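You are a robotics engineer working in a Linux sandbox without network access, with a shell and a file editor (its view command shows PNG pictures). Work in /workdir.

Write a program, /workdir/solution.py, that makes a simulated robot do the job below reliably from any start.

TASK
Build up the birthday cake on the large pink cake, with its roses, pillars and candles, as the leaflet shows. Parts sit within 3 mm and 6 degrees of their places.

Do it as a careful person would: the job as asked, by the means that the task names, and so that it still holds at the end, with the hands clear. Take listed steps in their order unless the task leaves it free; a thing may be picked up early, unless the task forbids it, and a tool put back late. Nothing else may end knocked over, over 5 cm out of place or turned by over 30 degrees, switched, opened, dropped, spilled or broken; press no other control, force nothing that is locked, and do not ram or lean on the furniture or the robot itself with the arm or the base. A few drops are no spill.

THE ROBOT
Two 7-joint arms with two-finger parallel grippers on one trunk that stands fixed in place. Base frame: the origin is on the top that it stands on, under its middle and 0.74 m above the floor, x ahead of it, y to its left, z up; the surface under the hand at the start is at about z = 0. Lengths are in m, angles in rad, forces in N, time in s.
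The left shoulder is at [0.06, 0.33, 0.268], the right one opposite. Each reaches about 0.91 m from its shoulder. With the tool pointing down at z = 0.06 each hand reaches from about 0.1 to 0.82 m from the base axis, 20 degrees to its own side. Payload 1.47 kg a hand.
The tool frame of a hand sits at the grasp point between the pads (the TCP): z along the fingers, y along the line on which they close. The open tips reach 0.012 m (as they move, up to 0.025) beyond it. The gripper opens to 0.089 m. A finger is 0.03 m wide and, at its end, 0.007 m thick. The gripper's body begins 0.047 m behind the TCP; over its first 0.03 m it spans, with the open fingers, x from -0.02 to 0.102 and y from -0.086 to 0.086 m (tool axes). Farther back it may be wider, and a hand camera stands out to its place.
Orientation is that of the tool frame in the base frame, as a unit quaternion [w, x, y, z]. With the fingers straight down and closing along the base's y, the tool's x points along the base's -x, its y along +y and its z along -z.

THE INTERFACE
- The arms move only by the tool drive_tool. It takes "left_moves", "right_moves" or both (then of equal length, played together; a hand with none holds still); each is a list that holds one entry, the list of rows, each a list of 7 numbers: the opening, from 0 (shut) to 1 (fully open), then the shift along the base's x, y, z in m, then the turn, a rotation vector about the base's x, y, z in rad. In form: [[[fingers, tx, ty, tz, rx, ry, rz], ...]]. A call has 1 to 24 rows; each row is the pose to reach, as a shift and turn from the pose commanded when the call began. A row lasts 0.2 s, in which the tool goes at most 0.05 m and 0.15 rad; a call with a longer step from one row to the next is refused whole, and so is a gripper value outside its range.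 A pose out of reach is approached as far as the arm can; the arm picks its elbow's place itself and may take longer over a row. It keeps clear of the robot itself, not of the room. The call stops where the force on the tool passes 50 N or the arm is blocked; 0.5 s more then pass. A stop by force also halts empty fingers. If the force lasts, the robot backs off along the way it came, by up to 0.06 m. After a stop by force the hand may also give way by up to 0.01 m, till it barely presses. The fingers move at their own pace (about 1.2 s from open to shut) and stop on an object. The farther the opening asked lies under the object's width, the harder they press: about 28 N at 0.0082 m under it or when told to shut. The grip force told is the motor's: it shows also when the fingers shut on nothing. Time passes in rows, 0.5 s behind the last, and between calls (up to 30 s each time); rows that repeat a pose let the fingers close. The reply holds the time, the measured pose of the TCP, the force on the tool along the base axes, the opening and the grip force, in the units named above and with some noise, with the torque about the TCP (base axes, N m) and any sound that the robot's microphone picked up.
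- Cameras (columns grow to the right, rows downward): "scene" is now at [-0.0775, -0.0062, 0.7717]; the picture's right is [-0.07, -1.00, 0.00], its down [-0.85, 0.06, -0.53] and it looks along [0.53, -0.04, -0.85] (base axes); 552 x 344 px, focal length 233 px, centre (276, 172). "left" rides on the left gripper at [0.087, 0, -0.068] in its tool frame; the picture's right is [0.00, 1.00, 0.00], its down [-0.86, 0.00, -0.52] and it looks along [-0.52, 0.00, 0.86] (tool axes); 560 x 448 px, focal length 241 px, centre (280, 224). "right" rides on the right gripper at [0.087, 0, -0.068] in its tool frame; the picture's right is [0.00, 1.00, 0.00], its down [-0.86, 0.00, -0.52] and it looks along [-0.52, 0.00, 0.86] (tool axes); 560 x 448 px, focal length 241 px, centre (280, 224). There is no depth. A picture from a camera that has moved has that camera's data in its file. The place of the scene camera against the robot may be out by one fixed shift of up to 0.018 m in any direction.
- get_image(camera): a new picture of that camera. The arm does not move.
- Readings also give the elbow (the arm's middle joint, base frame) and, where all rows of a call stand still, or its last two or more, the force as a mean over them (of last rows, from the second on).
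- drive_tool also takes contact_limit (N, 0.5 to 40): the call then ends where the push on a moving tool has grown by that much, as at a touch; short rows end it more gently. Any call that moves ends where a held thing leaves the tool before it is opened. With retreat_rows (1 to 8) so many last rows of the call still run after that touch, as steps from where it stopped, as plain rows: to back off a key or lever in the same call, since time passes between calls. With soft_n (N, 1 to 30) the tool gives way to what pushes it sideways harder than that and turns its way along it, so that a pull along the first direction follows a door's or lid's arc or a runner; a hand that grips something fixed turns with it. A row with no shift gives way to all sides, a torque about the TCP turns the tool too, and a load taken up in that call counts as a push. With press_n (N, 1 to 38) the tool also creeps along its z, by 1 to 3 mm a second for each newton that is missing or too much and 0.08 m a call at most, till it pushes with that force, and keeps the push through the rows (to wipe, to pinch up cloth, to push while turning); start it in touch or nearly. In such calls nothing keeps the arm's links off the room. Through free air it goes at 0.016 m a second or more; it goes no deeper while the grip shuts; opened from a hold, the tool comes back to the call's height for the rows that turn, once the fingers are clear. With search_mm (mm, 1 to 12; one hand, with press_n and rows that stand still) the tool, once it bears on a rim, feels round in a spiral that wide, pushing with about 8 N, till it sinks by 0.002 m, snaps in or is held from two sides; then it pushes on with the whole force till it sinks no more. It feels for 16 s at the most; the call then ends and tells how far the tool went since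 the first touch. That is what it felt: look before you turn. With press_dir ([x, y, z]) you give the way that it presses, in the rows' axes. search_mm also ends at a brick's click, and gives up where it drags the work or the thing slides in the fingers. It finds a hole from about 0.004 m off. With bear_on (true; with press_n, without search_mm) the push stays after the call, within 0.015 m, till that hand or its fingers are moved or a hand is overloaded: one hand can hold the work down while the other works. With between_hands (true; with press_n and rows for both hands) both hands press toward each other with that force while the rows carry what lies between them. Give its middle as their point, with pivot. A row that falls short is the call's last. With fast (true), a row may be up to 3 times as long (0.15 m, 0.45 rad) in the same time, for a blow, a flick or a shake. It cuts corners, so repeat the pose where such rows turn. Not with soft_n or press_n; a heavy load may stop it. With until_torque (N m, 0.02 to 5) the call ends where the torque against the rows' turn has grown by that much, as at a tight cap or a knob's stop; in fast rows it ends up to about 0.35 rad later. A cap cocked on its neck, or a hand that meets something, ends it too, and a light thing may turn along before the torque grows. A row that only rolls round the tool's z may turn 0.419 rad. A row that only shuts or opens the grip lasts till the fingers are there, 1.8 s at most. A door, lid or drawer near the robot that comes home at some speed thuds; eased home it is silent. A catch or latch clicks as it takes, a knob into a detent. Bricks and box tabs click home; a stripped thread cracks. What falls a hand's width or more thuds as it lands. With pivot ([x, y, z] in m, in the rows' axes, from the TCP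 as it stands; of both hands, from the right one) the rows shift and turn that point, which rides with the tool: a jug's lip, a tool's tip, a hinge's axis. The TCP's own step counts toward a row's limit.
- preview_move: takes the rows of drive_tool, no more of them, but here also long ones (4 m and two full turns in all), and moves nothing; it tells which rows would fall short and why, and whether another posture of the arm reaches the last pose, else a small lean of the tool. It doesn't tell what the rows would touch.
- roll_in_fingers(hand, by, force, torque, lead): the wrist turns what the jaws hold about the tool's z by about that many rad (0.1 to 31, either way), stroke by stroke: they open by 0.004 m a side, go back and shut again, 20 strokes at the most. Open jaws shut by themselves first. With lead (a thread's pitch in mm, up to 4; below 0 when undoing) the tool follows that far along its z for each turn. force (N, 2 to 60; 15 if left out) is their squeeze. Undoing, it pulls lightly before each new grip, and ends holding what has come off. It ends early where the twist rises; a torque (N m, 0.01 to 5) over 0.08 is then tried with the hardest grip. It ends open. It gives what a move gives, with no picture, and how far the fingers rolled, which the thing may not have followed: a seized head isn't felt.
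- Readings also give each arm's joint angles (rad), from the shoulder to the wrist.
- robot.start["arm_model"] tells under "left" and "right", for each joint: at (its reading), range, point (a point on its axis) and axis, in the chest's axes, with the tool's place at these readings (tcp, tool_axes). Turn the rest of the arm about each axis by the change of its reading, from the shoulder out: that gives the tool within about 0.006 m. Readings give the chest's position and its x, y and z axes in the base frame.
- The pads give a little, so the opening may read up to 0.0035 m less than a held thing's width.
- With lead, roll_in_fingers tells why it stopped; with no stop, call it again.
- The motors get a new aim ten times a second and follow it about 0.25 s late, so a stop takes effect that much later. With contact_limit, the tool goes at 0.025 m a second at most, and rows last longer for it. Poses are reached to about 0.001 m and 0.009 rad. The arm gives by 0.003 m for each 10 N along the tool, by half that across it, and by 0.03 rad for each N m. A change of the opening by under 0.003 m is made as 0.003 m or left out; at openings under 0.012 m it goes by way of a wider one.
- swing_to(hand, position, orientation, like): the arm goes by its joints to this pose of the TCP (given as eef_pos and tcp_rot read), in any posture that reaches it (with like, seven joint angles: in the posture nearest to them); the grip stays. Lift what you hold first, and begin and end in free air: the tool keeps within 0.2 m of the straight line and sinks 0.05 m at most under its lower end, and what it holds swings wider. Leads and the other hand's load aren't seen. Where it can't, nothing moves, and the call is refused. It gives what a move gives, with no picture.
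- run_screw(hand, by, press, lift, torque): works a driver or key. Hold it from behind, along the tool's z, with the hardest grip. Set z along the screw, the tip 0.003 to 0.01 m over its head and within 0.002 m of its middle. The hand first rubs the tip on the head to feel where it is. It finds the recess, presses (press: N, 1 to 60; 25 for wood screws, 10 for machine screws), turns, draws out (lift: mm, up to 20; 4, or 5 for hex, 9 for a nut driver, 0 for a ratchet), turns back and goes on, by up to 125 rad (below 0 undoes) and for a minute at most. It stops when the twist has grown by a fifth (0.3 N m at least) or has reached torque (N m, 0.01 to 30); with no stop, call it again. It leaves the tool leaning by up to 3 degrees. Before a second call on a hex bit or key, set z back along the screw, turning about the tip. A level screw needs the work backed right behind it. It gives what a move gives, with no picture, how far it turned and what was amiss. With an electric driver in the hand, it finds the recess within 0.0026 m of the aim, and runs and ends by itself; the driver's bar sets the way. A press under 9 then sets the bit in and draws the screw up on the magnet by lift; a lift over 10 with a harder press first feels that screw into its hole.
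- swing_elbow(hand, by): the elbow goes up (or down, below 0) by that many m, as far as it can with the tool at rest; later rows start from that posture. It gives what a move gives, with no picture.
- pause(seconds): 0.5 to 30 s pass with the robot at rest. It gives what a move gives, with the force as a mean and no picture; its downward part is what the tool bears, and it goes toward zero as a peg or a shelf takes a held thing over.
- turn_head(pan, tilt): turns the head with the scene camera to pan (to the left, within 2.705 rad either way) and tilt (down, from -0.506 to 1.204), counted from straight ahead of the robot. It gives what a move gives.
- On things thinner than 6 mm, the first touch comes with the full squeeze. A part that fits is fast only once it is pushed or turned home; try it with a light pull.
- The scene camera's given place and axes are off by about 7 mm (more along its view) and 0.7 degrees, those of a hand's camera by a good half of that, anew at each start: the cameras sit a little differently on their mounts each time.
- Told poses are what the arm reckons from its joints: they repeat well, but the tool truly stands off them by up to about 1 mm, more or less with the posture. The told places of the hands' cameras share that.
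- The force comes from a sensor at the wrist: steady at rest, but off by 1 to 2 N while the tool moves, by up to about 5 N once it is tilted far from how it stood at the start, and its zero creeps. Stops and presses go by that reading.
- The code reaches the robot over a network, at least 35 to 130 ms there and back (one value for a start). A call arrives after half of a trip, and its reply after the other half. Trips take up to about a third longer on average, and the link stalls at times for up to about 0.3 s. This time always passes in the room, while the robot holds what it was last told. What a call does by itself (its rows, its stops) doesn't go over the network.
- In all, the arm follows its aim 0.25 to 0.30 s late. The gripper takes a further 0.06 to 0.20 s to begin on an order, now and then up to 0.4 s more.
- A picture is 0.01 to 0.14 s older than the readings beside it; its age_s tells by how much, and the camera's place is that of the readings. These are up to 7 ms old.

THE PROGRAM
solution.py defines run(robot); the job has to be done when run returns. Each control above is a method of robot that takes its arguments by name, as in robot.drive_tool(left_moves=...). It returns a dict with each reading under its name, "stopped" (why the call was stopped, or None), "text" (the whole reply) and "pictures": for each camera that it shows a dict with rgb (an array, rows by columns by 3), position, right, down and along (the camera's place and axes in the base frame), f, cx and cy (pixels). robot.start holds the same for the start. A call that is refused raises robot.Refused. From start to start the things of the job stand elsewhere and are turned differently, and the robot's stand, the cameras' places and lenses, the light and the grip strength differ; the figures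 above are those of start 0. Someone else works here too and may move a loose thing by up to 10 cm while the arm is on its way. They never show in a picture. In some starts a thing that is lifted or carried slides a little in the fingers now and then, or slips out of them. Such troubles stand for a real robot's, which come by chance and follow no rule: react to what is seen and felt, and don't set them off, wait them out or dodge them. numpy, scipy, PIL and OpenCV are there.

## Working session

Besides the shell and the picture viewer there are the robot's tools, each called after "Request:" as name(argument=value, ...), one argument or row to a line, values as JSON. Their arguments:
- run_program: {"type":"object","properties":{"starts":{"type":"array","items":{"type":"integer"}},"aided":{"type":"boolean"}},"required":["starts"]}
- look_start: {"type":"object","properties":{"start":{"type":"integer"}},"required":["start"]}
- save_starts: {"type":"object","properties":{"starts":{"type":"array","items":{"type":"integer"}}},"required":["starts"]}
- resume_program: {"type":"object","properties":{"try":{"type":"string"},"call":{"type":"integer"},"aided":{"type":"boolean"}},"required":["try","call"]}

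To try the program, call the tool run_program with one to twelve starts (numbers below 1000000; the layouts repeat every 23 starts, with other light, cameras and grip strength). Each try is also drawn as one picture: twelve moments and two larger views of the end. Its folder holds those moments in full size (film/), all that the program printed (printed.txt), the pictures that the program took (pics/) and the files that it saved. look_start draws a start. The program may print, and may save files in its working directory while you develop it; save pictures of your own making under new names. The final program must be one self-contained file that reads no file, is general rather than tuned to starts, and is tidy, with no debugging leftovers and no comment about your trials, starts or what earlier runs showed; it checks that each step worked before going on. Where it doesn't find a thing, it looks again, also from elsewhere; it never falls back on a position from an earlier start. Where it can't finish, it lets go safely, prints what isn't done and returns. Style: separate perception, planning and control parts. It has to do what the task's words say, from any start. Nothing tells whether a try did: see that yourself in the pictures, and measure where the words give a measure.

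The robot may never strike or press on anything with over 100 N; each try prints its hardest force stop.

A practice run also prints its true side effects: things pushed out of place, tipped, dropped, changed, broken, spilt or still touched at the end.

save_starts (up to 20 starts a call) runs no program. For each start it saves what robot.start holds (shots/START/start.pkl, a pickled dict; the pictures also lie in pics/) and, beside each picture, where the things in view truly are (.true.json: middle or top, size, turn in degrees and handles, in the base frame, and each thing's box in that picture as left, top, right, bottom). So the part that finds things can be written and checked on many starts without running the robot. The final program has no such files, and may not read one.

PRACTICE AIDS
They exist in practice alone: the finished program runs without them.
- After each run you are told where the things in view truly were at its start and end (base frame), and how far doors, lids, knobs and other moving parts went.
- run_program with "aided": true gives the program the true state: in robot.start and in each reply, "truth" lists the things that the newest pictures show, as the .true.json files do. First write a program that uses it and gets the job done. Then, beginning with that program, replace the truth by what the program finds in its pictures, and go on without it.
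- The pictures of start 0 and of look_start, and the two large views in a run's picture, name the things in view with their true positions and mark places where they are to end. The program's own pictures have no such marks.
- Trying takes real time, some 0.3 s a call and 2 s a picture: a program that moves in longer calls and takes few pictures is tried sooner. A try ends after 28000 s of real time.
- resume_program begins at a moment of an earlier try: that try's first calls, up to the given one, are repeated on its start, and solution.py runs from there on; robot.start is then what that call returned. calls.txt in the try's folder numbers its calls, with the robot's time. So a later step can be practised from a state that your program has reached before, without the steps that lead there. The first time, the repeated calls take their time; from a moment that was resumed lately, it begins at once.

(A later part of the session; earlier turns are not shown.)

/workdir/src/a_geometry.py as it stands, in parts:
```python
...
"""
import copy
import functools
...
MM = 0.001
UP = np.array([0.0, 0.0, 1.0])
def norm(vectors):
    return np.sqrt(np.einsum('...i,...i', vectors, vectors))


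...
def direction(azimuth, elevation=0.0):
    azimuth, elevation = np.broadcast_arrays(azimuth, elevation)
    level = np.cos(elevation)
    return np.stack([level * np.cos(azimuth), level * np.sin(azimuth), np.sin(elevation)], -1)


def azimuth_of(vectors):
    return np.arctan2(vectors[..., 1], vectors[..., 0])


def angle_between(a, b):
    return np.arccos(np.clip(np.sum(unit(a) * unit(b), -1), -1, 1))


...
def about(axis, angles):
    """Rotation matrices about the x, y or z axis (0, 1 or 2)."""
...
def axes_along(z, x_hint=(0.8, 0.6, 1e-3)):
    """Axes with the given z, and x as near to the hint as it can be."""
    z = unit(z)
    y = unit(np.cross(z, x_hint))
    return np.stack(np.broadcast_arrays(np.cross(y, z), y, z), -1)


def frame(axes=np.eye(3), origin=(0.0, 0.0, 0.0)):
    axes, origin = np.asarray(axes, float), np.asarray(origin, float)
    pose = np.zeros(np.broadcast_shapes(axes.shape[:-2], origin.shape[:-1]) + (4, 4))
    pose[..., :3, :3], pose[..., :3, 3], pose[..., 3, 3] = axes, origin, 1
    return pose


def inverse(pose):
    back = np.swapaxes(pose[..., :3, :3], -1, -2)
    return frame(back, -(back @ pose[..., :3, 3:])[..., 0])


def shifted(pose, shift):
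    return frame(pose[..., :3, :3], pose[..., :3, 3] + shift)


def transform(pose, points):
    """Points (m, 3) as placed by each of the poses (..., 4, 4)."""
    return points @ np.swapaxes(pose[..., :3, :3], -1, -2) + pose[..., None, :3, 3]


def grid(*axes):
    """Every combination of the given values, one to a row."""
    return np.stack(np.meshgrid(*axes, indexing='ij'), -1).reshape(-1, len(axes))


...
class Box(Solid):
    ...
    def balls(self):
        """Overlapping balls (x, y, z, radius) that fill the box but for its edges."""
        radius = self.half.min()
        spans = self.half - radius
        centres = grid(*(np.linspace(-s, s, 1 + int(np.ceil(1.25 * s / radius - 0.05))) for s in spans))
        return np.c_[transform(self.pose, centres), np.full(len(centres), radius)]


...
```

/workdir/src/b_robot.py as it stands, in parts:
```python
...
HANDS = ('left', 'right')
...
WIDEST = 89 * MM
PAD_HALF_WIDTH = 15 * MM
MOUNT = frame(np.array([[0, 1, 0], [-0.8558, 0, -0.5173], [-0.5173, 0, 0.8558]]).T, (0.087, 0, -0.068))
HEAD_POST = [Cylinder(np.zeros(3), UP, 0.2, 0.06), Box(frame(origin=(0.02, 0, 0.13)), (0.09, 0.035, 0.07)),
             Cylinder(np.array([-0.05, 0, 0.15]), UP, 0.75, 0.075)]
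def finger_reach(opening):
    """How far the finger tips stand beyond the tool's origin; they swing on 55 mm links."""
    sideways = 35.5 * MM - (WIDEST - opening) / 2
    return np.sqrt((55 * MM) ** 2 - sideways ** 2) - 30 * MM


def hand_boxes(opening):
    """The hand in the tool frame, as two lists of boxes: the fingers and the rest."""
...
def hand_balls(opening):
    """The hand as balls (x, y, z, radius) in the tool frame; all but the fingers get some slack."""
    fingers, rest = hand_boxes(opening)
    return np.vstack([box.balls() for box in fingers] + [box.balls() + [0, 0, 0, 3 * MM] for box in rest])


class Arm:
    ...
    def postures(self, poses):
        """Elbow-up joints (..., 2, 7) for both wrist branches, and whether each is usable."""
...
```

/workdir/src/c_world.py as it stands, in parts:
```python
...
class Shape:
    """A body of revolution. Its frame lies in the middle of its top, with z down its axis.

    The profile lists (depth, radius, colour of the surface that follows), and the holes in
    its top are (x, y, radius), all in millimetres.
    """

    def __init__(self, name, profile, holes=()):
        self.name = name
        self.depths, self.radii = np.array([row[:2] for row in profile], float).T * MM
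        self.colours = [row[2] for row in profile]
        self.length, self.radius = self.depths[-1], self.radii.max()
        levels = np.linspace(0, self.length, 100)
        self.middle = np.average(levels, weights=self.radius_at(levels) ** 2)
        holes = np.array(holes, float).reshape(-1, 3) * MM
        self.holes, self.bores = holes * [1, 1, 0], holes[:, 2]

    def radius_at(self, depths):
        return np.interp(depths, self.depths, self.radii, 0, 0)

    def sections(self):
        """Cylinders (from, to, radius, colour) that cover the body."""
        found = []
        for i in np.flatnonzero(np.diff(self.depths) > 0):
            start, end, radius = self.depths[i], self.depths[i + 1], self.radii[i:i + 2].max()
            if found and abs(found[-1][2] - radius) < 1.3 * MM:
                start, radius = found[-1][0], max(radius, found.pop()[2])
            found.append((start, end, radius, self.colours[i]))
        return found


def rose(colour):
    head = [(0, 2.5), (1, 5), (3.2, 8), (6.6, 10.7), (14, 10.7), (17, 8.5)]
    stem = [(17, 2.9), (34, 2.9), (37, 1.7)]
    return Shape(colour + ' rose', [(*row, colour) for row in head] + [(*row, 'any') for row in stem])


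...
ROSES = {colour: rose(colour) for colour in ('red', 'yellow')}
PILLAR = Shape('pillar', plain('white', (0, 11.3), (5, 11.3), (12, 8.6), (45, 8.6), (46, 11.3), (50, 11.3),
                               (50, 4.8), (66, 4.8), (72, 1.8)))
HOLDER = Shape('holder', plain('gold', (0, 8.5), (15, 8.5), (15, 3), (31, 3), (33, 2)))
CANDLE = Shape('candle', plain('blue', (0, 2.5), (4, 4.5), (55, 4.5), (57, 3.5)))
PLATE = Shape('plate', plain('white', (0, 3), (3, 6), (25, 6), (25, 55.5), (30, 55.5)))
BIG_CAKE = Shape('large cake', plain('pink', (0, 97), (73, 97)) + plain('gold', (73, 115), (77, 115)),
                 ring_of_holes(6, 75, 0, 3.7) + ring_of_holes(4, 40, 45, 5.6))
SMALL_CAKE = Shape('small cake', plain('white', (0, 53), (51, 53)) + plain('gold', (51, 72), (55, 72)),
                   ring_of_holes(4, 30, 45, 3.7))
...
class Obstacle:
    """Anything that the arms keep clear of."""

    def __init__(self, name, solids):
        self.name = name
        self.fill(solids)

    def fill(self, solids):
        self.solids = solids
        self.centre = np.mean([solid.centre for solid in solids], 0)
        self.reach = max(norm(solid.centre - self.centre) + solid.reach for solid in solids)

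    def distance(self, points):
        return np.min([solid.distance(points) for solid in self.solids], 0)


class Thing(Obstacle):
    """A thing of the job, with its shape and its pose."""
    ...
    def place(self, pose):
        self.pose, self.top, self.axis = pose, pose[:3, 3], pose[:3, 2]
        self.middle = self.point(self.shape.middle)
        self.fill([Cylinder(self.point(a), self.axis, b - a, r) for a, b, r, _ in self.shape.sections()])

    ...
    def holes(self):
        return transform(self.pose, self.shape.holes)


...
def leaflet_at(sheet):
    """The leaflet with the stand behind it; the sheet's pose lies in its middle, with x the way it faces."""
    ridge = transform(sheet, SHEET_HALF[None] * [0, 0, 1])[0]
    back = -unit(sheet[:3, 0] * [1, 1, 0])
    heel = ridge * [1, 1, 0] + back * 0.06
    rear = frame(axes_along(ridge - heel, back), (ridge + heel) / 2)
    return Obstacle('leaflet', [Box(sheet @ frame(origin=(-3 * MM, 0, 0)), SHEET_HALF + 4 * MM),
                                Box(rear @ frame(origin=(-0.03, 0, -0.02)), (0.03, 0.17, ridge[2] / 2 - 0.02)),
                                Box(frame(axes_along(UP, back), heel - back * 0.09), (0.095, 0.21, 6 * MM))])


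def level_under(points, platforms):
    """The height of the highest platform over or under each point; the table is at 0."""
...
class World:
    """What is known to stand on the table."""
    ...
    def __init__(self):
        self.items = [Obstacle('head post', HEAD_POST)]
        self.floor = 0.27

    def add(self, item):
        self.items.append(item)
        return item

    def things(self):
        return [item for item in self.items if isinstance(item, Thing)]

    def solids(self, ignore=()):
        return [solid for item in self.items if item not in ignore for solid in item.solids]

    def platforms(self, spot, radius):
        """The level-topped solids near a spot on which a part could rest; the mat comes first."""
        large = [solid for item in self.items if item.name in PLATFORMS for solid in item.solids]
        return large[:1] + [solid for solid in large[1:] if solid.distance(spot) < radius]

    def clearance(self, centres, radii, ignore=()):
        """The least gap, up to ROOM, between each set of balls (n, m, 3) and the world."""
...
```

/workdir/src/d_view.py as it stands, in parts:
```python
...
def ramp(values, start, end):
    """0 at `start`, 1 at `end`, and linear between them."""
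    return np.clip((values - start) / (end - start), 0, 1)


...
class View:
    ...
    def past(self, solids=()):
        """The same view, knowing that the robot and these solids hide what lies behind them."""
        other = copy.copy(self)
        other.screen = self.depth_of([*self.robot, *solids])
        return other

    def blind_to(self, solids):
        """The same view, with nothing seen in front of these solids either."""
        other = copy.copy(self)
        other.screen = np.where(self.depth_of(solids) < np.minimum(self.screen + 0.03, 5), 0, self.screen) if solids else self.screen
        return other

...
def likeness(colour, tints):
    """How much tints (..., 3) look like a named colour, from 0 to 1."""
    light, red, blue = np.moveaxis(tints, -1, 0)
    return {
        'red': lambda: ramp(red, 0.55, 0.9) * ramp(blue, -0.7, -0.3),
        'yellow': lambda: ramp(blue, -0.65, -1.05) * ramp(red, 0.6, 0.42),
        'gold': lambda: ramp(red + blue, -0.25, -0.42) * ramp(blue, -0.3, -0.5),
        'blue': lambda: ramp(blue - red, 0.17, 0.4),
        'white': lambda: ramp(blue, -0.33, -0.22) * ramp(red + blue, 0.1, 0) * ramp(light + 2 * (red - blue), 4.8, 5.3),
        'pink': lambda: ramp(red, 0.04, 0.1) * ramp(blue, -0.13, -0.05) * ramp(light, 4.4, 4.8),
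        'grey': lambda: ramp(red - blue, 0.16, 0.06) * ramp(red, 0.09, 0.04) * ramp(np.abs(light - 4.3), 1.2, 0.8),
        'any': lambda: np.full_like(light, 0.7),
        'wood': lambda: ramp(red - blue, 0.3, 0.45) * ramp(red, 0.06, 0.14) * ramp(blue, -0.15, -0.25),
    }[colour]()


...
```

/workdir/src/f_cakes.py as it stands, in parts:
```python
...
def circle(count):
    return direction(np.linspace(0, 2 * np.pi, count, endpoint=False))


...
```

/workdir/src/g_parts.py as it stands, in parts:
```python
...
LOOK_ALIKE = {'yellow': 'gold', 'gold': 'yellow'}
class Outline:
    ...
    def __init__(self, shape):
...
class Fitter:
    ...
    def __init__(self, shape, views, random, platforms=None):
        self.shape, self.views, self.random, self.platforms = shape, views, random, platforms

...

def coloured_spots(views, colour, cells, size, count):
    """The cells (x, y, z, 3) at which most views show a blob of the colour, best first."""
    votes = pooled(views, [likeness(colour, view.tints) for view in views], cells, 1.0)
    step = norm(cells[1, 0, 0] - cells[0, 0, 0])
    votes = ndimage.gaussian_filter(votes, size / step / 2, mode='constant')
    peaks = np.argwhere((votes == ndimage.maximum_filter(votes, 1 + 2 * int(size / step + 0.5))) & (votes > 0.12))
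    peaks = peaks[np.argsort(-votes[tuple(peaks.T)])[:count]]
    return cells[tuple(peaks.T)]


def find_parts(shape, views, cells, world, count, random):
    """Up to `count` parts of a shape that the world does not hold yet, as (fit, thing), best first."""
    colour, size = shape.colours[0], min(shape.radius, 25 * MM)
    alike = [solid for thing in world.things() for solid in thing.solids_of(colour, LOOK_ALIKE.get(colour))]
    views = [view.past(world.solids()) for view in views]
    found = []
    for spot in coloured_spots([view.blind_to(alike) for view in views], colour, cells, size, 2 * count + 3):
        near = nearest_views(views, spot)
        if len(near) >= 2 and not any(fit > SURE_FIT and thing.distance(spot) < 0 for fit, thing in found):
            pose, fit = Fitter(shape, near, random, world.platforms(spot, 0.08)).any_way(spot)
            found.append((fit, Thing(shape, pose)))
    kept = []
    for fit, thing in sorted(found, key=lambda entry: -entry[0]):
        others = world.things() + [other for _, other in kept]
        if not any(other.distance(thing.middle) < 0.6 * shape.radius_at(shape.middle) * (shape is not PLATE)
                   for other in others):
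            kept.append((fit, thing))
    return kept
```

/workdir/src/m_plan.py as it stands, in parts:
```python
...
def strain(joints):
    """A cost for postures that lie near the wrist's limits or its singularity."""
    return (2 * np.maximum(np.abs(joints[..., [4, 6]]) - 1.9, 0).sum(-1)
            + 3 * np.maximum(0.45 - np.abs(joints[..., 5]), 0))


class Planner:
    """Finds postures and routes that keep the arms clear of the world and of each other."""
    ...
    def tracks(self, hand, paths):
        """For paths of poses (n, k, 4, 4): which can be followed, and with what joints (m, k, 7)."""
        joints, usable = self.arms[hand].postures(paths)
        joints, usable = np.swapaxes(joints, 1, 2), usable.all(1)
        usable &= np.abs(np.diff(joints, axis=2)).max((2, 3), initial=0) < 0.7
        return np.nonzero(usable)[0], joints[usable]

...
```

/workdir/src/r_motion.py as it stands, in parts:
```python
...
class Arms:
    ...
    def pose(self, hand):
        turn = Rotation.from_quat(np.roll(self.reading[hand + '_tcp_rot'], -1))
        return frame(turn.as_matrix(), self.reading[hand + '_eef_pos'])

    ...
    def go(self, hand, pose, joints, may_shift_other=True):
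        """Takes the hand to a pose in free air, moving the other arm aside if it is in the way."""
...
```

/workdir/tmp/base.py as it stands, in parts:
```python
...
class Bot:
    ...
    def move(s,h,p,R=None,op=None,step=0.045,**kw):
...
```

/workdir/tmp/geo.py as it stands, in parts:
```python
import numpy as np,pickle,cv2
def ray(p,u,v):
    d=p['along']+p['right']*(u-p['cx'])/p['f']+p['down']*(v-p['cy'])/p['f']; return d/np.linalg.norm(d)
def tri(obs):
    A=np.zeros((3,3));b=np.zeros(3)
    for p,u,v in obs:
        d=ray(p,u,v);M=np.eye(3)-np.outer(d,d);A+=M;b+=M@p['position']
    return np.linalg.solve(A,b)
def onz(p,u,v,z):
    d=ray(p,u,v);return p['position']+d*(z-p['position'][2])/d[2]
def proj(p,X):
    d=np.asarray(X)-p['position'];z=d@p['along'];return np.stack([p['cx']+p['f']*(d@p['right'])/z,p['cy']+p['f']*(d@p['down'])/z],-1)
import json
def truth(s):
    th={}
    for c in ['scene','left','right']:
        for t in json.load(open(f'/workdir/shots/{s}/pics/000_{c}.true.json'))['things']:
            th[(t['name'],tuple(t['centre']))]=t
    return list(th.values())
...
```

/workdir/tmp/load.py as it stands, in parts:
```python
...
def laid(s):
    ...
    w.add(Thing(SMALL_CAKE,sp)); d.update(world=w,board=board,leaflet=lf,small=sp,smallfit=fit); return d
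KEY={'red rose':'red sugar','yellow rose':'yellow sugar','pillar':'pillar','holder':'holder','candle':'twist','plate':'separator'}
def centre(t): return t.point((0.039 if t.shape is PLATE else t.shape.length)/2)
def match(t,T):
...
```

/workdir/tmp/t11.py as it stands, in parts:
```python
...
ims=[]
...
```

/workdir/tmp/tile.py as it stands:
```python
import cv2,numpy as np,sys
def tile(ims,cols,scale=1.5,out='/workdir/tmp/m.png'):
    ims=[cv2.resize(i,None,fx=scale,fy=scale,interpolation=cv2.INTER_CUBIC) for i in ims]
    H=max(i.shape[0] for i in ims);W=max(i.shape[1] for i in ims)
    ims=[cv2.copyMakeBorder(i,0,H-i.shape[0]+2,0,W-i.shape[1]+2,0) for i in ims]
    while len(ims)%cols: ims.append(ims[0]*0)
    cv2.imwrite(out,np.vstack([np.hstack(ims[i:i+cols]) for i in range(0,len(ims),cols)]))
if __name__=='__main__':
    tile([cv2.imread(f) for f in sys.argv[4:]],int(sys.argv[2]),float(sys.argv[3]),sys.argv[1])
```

```bash
cd /workdir; sed -i "s/plain('gold', (0, 8.5), (15, 8.5), (15, 3)/plain('gold', (0, 8.3), (14.5, 7.7), (15, 3)/; s/(3.2, 8), (6.6, 10.7), (14, 10.7), (17, 8.5)/(3.2, 7.7), (6.6, 10.4), (14, 10.4), (17, 8.2)/" src/c_world.py
cat > tmp/t10.py <<'E'
exec(open('/workdir/tmp/load.py').read())
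for s in map(int,sys.argv[1:]):
    d=laid(s); w=d['world']; V=d['hand']; rnd=np.random.default_rng(0)
    U,W,Z=np.arange(-.56,.56,.005),np.arange(-.3,.3,.005),np.arange(.005,.07,.005)
    cells=transform(frame(about(2,azimuth_of(d['board'][:3,0])),d['board'][:3,3]*[1,1,0]),grid(U,W,Z)).reshape(len(U),len(W),len(Z),3)
    line=f'{s}:'; idx=0
    for sh,n in ((PLATE,1),(ROSES['red'],3),(ROSES['yellow'],3),(CANDLE,4),(PILLAR,4),(HOLDER,4)):
        t0=time.time(); F=find_parts(sh,V,cells,w,n,rnd); bad=[]; hit=0
        for f,t in F[:n]:
            x,e,a=match(t,d['truth']); w.add(t); hit+=norm(e)<.02
            if norm(e)<.02 and (norm(e)>.003 or abs(a)>6): bad.append(f'#{idx}[{norm(e)*1000:.0f} {a:.0f}/{x["tilt"]}]')
            idx+=1
        miss=len([x for x in d['truth'] if KEY[sh.name] in x['name']])-hit
        line+=f' |{sh.name[:3]} {F[:n][-1][0]:.2f}>{F[n][0] if len(F)>n else 0:.2f} '+' '.join(bad)+(f' MISS{miss}' if miss else '')
    print(line)
    pickle.dump([(t.name,t.pose) for t in w.things()],open(f'tmp/parts{s}.pkl','wb'))
E
cat > tmp/all.sh <<'E'
cd /workdir; export OMP_NUM_THREADS=1 OPENBLAS_NUM_THREADS=1; (python3 $1 0 1 2 3 4 6 > tmp/o1.txt 2>&1 & python3 $1 7 9 11 13 18 19 > tmp/o2.txt 2>&1; wait); cat tmp/o1.txt tmp/o2.txt
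E
bash tmp/all.sh tmp/t10.py
```

```text
0: |pla 0.64>0.24  |red 0.77>0.00  |yel 0.72>0.21  |can 0.29>-0.07  |pil 0.41>0.27  |hol 0.34>0.03 #18[1 13/0]
1: |pla 0.66>0.24  |red 0.73>0.00  |yel 0.73>0.23  |can 0.26>0.07  |pil 0.38>0.36  |hol 0.43>0.24 #17[3 12/0] #18[3 18/0]
2: |pla 0.65>0.10  |red 0.68>0.00 #3[15 47/43] |yel 0.68>0.26  |can 0.31>0.00  |pil 0.47>0.41  |hol 0.31>0.26 
3: |pla 0.68>0.20  |red 0.82>0.00  |yel 0.70>0.27  |can 0.21>-0.06  |pil 0.41>0.36  |hol 0.43>0.32 #18[5 24/0]
4: |pla 0.65>0.25  |red 0.81>0.00  |yel 0.58>0.31  |can 0.39>0.07  |pil 0.46>0.33  |hol 0.44>0.28 
6: |pla 0.67>0.15  |red 0.72>0.00  |yel 0.68>0.30  |can 0.29>0.03  |pil 0.55>0.34  |hol 0.47>0.04 #18[3 15/0]
7: |pla 0.64>0.20  |red 0.82>0.00  |yel 0.71>0.21  |can 0.30>0.21  |pil 0.40>0.15  |hol 0.44>0.04 
9: |pla 0.70>0.21  |red 0.73>0.00  |yel 0.64>0.21 #6[14 90/0] |can 0.34>-0.02  |pil 0.53>0.33 #12[2 -7/90] #14[4 5/90] |hol 0.37>0.18 #17[2 11/0]
11: |pla 0.60>0.22  |red 0.70>0.00  |yel 0.63>0.21  |can 0.31>0.12  |pil 0.47>0.44  MISS1 |hol 0.41>0.25 
13: |pla 0.63>0.20  |red 0.82>0.00  |yel 0.59>0.26 #5[10 25/38] #6[1 8/101] |can 0.36>0.00  |pil 0.55>0.35  |hol 0.36>0.27 #17[2 12/0] #18[4 24/0]
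18: |pla 0.64>0.15  |red 0.72>0.00  |yel 0.55>0.21 #6[2 20/70] |can 0.21>-0.10  |pil 0.48>0.31  |hol 0.39>-0.04 
19: |pla 0.66>0.18  |red 0.70>0.00  |yel 0.64>0.27 #6[10 74/16] |can 0.40>0.00  |pil 0.53>0.15  |hol 0.48>0.08 
```

```bash
cd /workdir; sed -i 's/    pickle.dump(\[(t.name,t.pose) for t in w.things()\]/    pickle.dump([(t.name,t.pose) for t in w.things()+X]/; s/idx=0$/idx=0; X=[]/; s/^        miss=/        X+=[t for f,t in F[n:n+1] if sh is PILLAR]\n        miss=/' tmp/t10.py; export OMP_NUM_THREADS=1; (python3 tmp/t10.py 1 2 >/dev/null & python3 tmp/t10.py 11 9 >/dev/null; wait); python3 tmp/t11.py 1:19,14 2:19 11:11,12,13,14,19 9:6 13:5 | cut -c1-150
```

```text
1:19,14 19 pillar [ 0.555  -0.4373  0.0117] [-0.843  0.538  0.   ] [0.637, -0.428, 0.036] 0 [-81.9783  -9.3359 -24.3372]
1:19,14 14 pillar [ 0.546  -0.3321  0.0363] [ 0.  0. -1.] [0.545, -0.332, 0.036] 0 [ 1.0445 -0.1173  0.3423]
2:19 19 pillar [0.2823 0.0516 0.0273] [-0.3234 -0.6022 -0.7299] [0.375, -0.003, 0.021] 91 [-92.6684  54.6175   6.297 ]Traceback (most recent call last):
  File "/workdir/tmp/t11.py", line 10, in <module>
    row=[crop(v,t,out=150,half=int(.05*v.focal/norm(v.eye-c))) for v in W]; ims+=row+[row[0]*0]*(6-len(row))
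                                                                                      ~~~^^^
IndexError: list index out of range
```

View /workdir/tmp/m.png

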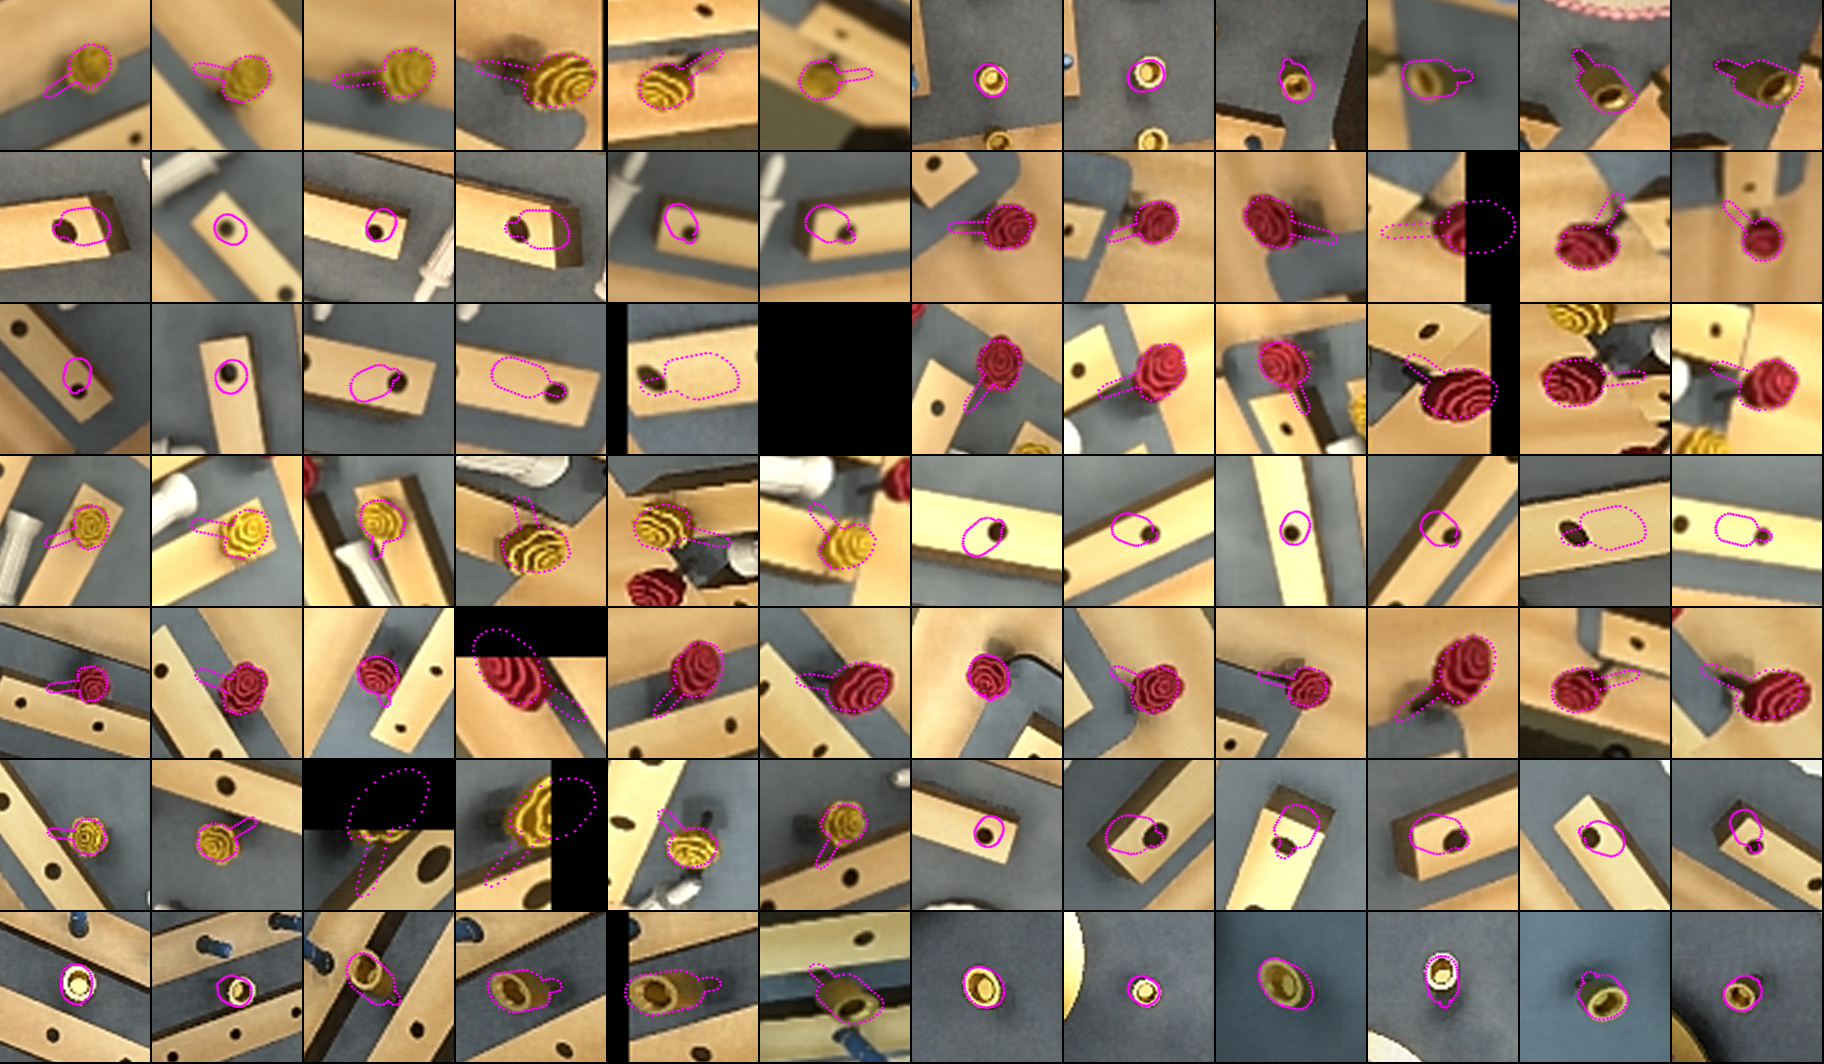

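```bash
cd /workdir; python3 - <<'E'
p='/workdir/src/d_view.py'; s=open(p).read()
s=s.replace("'any': lambda: np.full_like(light, 0.7),","'dull': lambda: 0.7 * np.maximum(ramp(red - blue, 0.55, 0.35), ramp(light, 4.7, 4.2)),")
open(p,'w').write(s)
p='/workdir/src/c_world.py'; s=open(p).read()
s=s.replace("(*row, 'any')","(*row, 'dull')")
s=s.replace('''    def __init__(self, name, solids):
        self.name = name
        self.fill(solids)
''','''    def __init__(self, name, solids, colour=None):
        self.name, self.colour = name, colour
        self.fill(solids)

    def solids_of(self, *colours):
        return self.solids if self.colour in colours else []
''')
s=s.replace("(0.095, 0.21, 6 * MM))])","(0.095, 0.21, 6 * MM))], 'white')")
s=s.replace("Obstacle('head post', HEAD_POST)","Obstacle('head post', HEAD_POST)")
open(p,'w').write(s)
p='/workdir/src/g_parts.py'; s=open(p).read()
s=s.replace("for thing in world.things() for solid in thing.solids_of(colour, LOOK_ALIKE.get(colour))]","for item in world.items for solid in item.solids_of(colour, LOOK_ALIKE.get(colour, colour))]")
s=s.replace("views = [view.past(world.solids()) for view in views]","views = [view.past(world.solids()).blind_to(alike) for view in views]")
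s=s.replace("coloured_spots([view.blind_to(alike) for view in views], colour","coloured_spots(views, colour")
s=s.replace('''        others = world.things() + [other for _, other in kept]
        if not any(other.distance(thing.middle) < 0.6 * shape.radius_at(shape.middle) * (shape is not PLATE)
                   for other in others):''','''        if min(item.distance(thing.middle) for item in world.items + [other for _, other in kept]) > 3 * MM:''')
open(p,'w').write(s)
E
bash tmp/all.sh tmp/t10.py
```

```text
0: |pla 0.64>0.17  |red 0.77>0.00  |yel 0.71>0.19  |can 0.29>0.24  |pil 0.41>0.23  |hol 0.34>0.03 #18[1 13/0]
1: |pla 0.66>0.07  |red 0.73>0.00  |yel 0.73>0.19  |can 0.26>0.06  |pil 0.37>0.23  |hol 0.42>0.35 #15[3 21/0] #17[3 12/0] #18[2 14/0]
2: |pla 0.65>0.10  |red 0.66>0.00 #3[14 47/43] |yel 0.68>0.23  |can 0.31>0.09  |pil 0.48>0.21  |hol 0.31>-0.01 
3: |pla 0.68>0.05  |red 0.81>0.00  |yel 0.70>0.23  |can 0.21>-0.09  |pil 0.41>0.19  |hol 0.43>0.12 #18[5 24/0]
4: |pla 0.65>0.08  |red 0.80>0.00  |yel 0.58>0.30  |can 0.39>0.07  |pil 0.46>0.17  |hol 0.44>0.05 
6: |pla 0.67>0.16  |red 0.70>0.00  |yel 0.66>0.28  |can 0.29>0.04  |pil 0.55>0.23  |hol 0.47>0.03 #18[3 15/0]
7: |pla 0.64>0.16  |red 0.82>0.00  |yel 0.70>0.17  |can 0.29>0.04  |pil 0.40>0.17  |hol 0.45>0.00 
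9: |pla 0.70>0.28  |red 0.70>0.48  |yel 0.72>0.20  |can 0.34>0.20  |pil 0.49>0.24 #13[4 -12/90] #14[8 13/90] |hol 0.37>0.03 #17[2 11/0]
11: |pla 0.60>0.06  |red 0.70>0.00  |yel 0.63>0.17  |can 0.31>0.12  |pil 0.45>0.15  |hol 0.41>0.01 
13: |pla 0.63>0.17  |red 0.82>0.00  |yel 0.57>0.26 #5[9 27/38] #6[1 8/101] |can 0.36>0.00  |pil 0.55>0.20  |hol 0.30>0.23 #17[2 13/0]
18: |pla 0.64>0.16  |red 0.71>0.00  |yel 0.60>0.15  |can 0.21>0.00  |pil 0.48>0.19  |hol 0.39>-0.04 
19: |pla 0.66>0.02  |red 0.69>0.00  |yel 0.67>0.27 #6[2 -16/16] |can 0.40>0.00  |pil 0.53>0.20  |hol 0.48>0.08 
```

```bash
cd /workdir; python3 - <<'E'
p='/workdir/src/b_robot.py'; s=open(p).read()
s=s.replace('''    fingers, rest = hand_boxes(opening)
    return np.vstack([box.balls() for box in fingers] + [box.balls() + [0, 0, 0, 3 * MM] for box in rest])''','''    fingers, rest = hand_boxes(opening)
    corners = grid([-14 * MM, 14 * MM], np.outer([-1, 1], opening / 2 + np.array([1, 6]) * MM).ravel(),
                   [finger_reach(opening) - 1 * MM], [1 * MM])
    return np.vstack([corners] + [box.balls() for box in fingers] + [box.balls() + [0, 0, 0, 3 * MM] for box in rest])''')
s=s.replace("PAD_HALF_WIDTH = 15 * MM","PAD_HALF_WIDTH, PAD_LENGTH = 15 * MM, 38 * MM")
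open(p,'w').write(s)

p='/workdir/src/c_world.py'; s=open(p).read()
s=s.replace('''    its top are (x, y, radius), all in millimetres.
    """

    def __init__(self, name, profile, holes=()):
        self.name = name
''','''    its top are (x, y, radius), all in millimetres. A part is pinched at one of the depths in
    `grips`, and what lies beyond the depth `shoulder` goes into its hole.
    """

    def __init__(self, name, profile, holes=(), grips=(), shoulder=0):
        self.name, self.grips, self.shoulder = name, np.array(grips) * MM, shoulder * MM
''')
s=s.replace("[(*row, 'dull') for row in stem])","[(*row, 'dull') for row in stem],\n                 grips=[10], shoulder=17)")
s=s.replace("(50, 4.8), (66, 4.8), (72, 1.8)))","(50, 4.8), (66, 4.8), (72, 1.8)), grips=[3, 22, 33, 48, 61], shoulder=50)")
s=s.replace("(31, 3), (33, 2)))","(31, 3), (33, 2)), grips=[7], shoulder=15)")
s=s.replace("(55, 4.5), (57, 3.5)))","(55, 4.5), (57, 3.5)), grips=[14, 24], shoulder=45)")
s=s.replace("(25, 55.5), (30, 55.5)))","(25, 55.5), (30, 55.5)), grips=[9, 14], shoulder=30)")
s=s.replace('''    def sections(self):''','''    def balls(self, pose):
        """Balls (x, y, z, radius) that roughly fill the body at a pose."""
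        found = []
        for start, end, radius, _ in self.sections():
            size = min(radius, 9 * MM)
            across = np.linspace(size - radius, radius - size, int(np.ceil(radius / size * 1.5 - 0.5)))
            centres = grid(across, across, np.linspace(start, end, 2 + int((end - start) / size)))
            centres = centres[norm(centres[:, :2]) < radius - size / 2]
            found.append(np.c_[transform(pose, centres), np.full(len(centres), size)])
        return np.vstack(found)

    def sections(self):''')
open(p,'w').write(s)
E
cat > src/n_grasp.py <<'E'
# ======================================================================================
# Planning: taking parts and putting them down
# ======================================================================================

LEAST_GAP = 1.3 * MM
STAND_OFF, LIFT, HOVER = 55 * MM, 45 * MM, 7 * MM
Move = collections.namedtuple('Move', 'cost hand hold opening tool joints')
Move.__doc__ = """A hand's pose at a part, the part's pose in the hand, and the posture in which the approach begins."""


def spins(count):
    return frame(about(2, np.linspace(0, 2 * np.pi, count, endpoint=False)))


def backed(tools, distances):
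    """The tool poses (n, 4, 4), drawn back along the fingers by each of the distances."""
    return tools[:, None] @ frame(origin=-np.outer(distances, UP))


def raised(poses, heights):
    return shifted(poses[:, None], np.outer(heights, UP))


@functools.cache
def holds_of(shape):
    """Ways to pinch a shape: its poses in the tool frame, the widths between the pads, and their costs."""
    pitch, depth, across, inset = grid(np.radians(np.arange(-140, 141, 10)), shape.grips,
                                       np.array([-9, 0, 9]) * MM, np.array([4.5, 8, 13]) * MM).T
    widths = np.round(2 * shape.radius_at(depth), 4)
    tips, axes = finger_reach(widths), about(1, pitch)
    holds = frame(axes, np.c_[across, 0 * across, tips - inset] - axes[..., 2] * depth[:, None])
    levels = np.linspace(0, shape.length, 73)
    line = transform(holds, np.outer(levels, UP))
    within = np.minimum(PAD_HALF_WIDTH - np.abs(line[..., 0]), tips[:, None] - line[..., 2])
    excess = 2 * shape.radius_at(levels) - widths[:, None]
    bearing = np.where(np.abs(excess) < 1.2 * MM, np.clip(within, 0, 7 * MM), 0)
    costs = 0.6 * ramp(bearing.max(1), 7 * MM, 4 * MM) + 0.4 * ramp(bearing.sum(1) * levels[1], 6e-5, 1e-5)
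    costs += 0.6 * ramp(widths, 0.6 * shape.radius_at(shape.grips[0]) * 2, 0)
    usable = ~((within > -3 * MM) & (excess > 1.5 * MM)).any(1) & (line[..., 2].min(1) > -28 * MM)
    return holds[usable], widths[usable], costs[usable]


def release_opening(shape):
    return 2 * shape.radius_at(shape.grips).max() + 9 * MM


class Handling:
    """Chooses how to take a part so that it can also be put where it has to go."""

    def __init__(self, planner):
        self.planner, self.world = planner, planner.world

    def rate(self, hand, paths, openings, costs, ignore=(), most=2500):
        """Which paths (n, k, 4, 4) the hand can follow, cheapest first: indices, joints (m, k, 7) and costs.

        A path's first pose is its tightest.
        """
        lowest = transform(paths[:, 0], hand_balls(openings.min())[::6, :3])[..., 2].min(1)
        index = np.flatnonzero((paths[:, 0, 2, 2] < 0.1) & (lowest > 0))
        index = index[self.planner.arms[hand].postures(paths[index, 0])[1].any(-1)]
        kept, joints = self.planner.tracks(hand, paths[index])
        index = index[kept]
        costs = costs[index] + strain(joints).max(1) + 0.5 * (1 + paths[index, 0, 2, 2])
        gaps = np.full(len(index), World.ROOM)
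        for step in range(paths.shape[1]):
            for opening in np.unique(openings[index]):
                rows = openings[index] == opening
                body = hand_balls(opening)
                gaps[rows] = np.minimum(gaps[rows], self.planner.clearance(hand, joints[rows, step], body, None, ignore))
            total = costs + 2 * ramp(gaps, 4 * MM, LEAST_GAP) + 0.8 * ramp(gaps, 10 * MM, 3 * MM)
            order = np.argsort(total)
            order = order[gaps[order] >= LEAST_GAP][:most]
            index, joints, gaps, costs, total = (values[order] for values in (index, joints, gaps, costs, total))
        return index, joints, total

    def picks(self, hand, thing):
        """For each hold in which the hand can take the thing, the best move; keyed by the hold's number."""
        holds, widths, costs = holds_of(thing.shape)
        number, spin, slack = grid(range(len(holds)), range(24), [0, 1]).T
        tools = thing.pose @ spins(24)[spin] @ inverse(holds)[number]
        openings = widths[number] + np.array([6.5, 15])[slack] * MM
        paths = backed(tools, [0, 12 * MM, 28 * MM, STAND_OFF])
        moves = {}
        for i, joints, cost in zip(*self.rate(hand, paths, openings, costs[number])):
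            if number[i] not in moves and self.planner.arms[hand].postures(shifted(tools[i], UP * LIFT))[1].any():
                moves[number[i]] = Move(cost, hand, holds[number[i]], openings[i], tools[i], joints[-1])
        return moves

    def puts(self, hand, thing, holds, goals, costs, rise):
        """For each of the holds, the best move that brings the thing down to one of the goals, or None."""
        number, goal = grid(range(len(holds)), range(len(goals))).T
        tools = goals[goal] @ inverse(holds)[number]
        openings = np.full(len(tools), release_opening(thing.shape))
        moves = [None] * len(holds)
        paths = raised(tools, [0, rise / 3, rise])
        for i, joints, cost in zip(*self.rate(hand, paths, openings, costs[goal], [thing])):
            moves[number[i]] = moves[number[i]] or Move(cost, hand, holds[number[i]], openings[i], tools[i], joints[-1])
        return moves

    def insertions(self, hand, thing, holds, seat, turns=spins(24)):
        """Moves into the seat: all the way if there is room for the fingers, else far enough to stand."""
        entry = thing.shape.length - thing.shape.shoulder
        shorts = np.array([0, entry - 11 * MM] if entry > 15 * MM else [0])
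        goals = raised(seat @ turns, shorts).reshape(-1, 4, 4)
        return self.puts(hand, thing, holds, goals, np.tile(0.9 * (shorts > 0), len(turns)), entry + LIFT)

    def layings(self, hand, thing, holds, spots):
        """Moves that lay the thing at one of the spots, pointing away from the arm so that it is easy to take."""
        outward = azimuth_of(spots - self.planner.arms[hand].shoulder)
        spot, swing, side = grid(range(len(spots)), [-0.7, 0, 0.7], [0, np.pi]).T
        spot = spot.astype(int)
        axes = direction(outward[spot] + swing)
        middles = spots[spot] + UP * (thing.shape.radius + 1.5 * MM)
        goals = frame(axes_along(axes, UP) @ about(2, side), middles - axes * thing.shape.length / 2)
        return self.puts(hand, thing, holds, goals, 0.3 * np.abs(swing), LIFT)

    def free_spots(self, hand, board, thing, count=8):
        """Roomy places on the mat or just beside it that suit the hand, best first."""
        spots = transform(board, grid(np.arange(-0.38, 0.39, 0.02), np.arange(-0.22, 0.11, 0.02), [0]))
        mat = self.world.platforms(board[:3, 3], 0)[0]
        edge = mat.distance(spots * [1, 1, 0] + mat.centre * UP * 2.01)
        level = np.stack([level_under(spots + 0.04 * way, [mat]) for way in circle(8)])
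        spots = (spots * [1, 1, 0] + level[0, :, None] * UP)[np.ptp(level, axis=0) == 0]
        room = np.min([solid.distance(spots + 0.02 * UP) for solid in self.world.solids([thing]) if solid is not mat], 0)
        span = norm((spots - self.planner.arms[hand].shoulder)[:, :2])
        costs = ramp(room, 0.09, 0.04) + 3 * np.abs(span - 0.55) + 10 * (room < 0.045)
        chosen = []
        while len(chosen) < count:
            chosen.append(spots[costs.argmin()])
            costs = costs + 2 * ramp(norm(spots - chosen[-1]), 0.06, 0)
        return np.array(chosen)

    def paired(self, thing, onward, most=50):
        """The cheapest pick, by either hand, after which `onward(hand, holds)` finds a move; or None."""
        pairs = []
        for hand in HANDS:
            picks = list(self.picks(hand, thing).values())
            picks.sort(key=lambda move: move.cost + 0.8 * angle_between(move.hold[:3, 2], UP))
            for batch in (picks[:most], picks[most:4 * most]):
                puts = onward(hand, np.array([move.hold for move in batch])) if batch else []
                pairs += [(pick.cost + put.cost, pick, put) for pick, put in zip(batch, puts) if put]
                if any(puts):
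                    break
        return min(pairs, key=lambda pair: pair[0], default=None)


E
sed -i 's/^import copy/import collections\nimport copy/' src/a_geometry.py
cat > tmp/t13.py <<'E'
exec(open('/workdir/tmp/load.py').read())
SH={s.name:s for s in (PLATE,*ROSES.values(),CANDLE,PILLAR,HOLDER,BIG_CAKE,SMALL_CAKE)}
def desc(m): return f'{m.hand[0]} b{np.degrees(np.arctan2(m.hold[0,2],m.hold[2,2])):.0f} t{np.degrees(angle_between(m.tool[:3,2],-UP)):.0f} w{m.opening*1000:.0f} c{m.cost:.1f}'
for s in map(int,sys.argv[1:]):
    d=laid(s); w=d['world']; P=[Thing(SH[n],p) for n,p in pickle.load(open(f'tmp/parts{s}.pkl','rb'))][2:21]
    for t in P: w.add(t)
    pl=Planner(d['start'],w); H=Handling(pl); cake=d['cake']; small=w.things()[1]; out=[]; t00=time.time()
    seats={'red rose':[0,2,4],'yellow rose':[1,3,5],'pillar':[6,7,8,9]}
    seats={k:[cake@frame(origin=BIG_CAKE.holes[i]-UP*SH[k].shoulder) for i in v] for k,v in seats.items()}
    seats['plate']=[cake@frame(origin=-UP*.08)]; sp=cake@frame(origin=-UP*.11)
    seats['holder']=[sp@frame(origin=h-UP*.015) for h in SMALL_CAKE.holes]; seats['candle']=[sp@frame(origin=h-UP*.06) for h in SMALL_CAKE.holes]
    for name in ('red rose','yellow rose','pillar','plate','holder','candle'):
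        if name=='holder': small.place(sp)
        todo=[t for t in P if t.name==name]
        for seat in sorted(seats[name],key=lambda p:-p[0,3]):
            for t in todo:
                r=H.paired(t,lambda h,holds:H.insertions(h,t,holds,seat))
                if r: break
            tag=''
            if not r:
                for t in todo:
                    r=H.paired(t,lambda h,holds:H.layings(h,t,holds,H.free_spots(h,d['board'],t))); tag='LAY '
                    if r: break
            tilt=np.degrees(angle_between(t.axis,-UP))
            if not r: out.append(f'{name[:3]}{P.index(t)}/{tilt:.0f} NONE')
            elif tag or r[0]>4.5: out.append(f'{name[:3]}{P.index(t)}/{tilt:.0f} {tag}{desc(r[1])} > c{r[2].cost:.1f}')
            todo.remove(t); t.place(seat)
    print(s,f'{time.time()-t00:.0f}s',' | '.join(out),flush=True)
E
OMP_NUM_THREADS=1 timeout 500 python3 tmp/t13.py 0
```

```text
0 125s 
```

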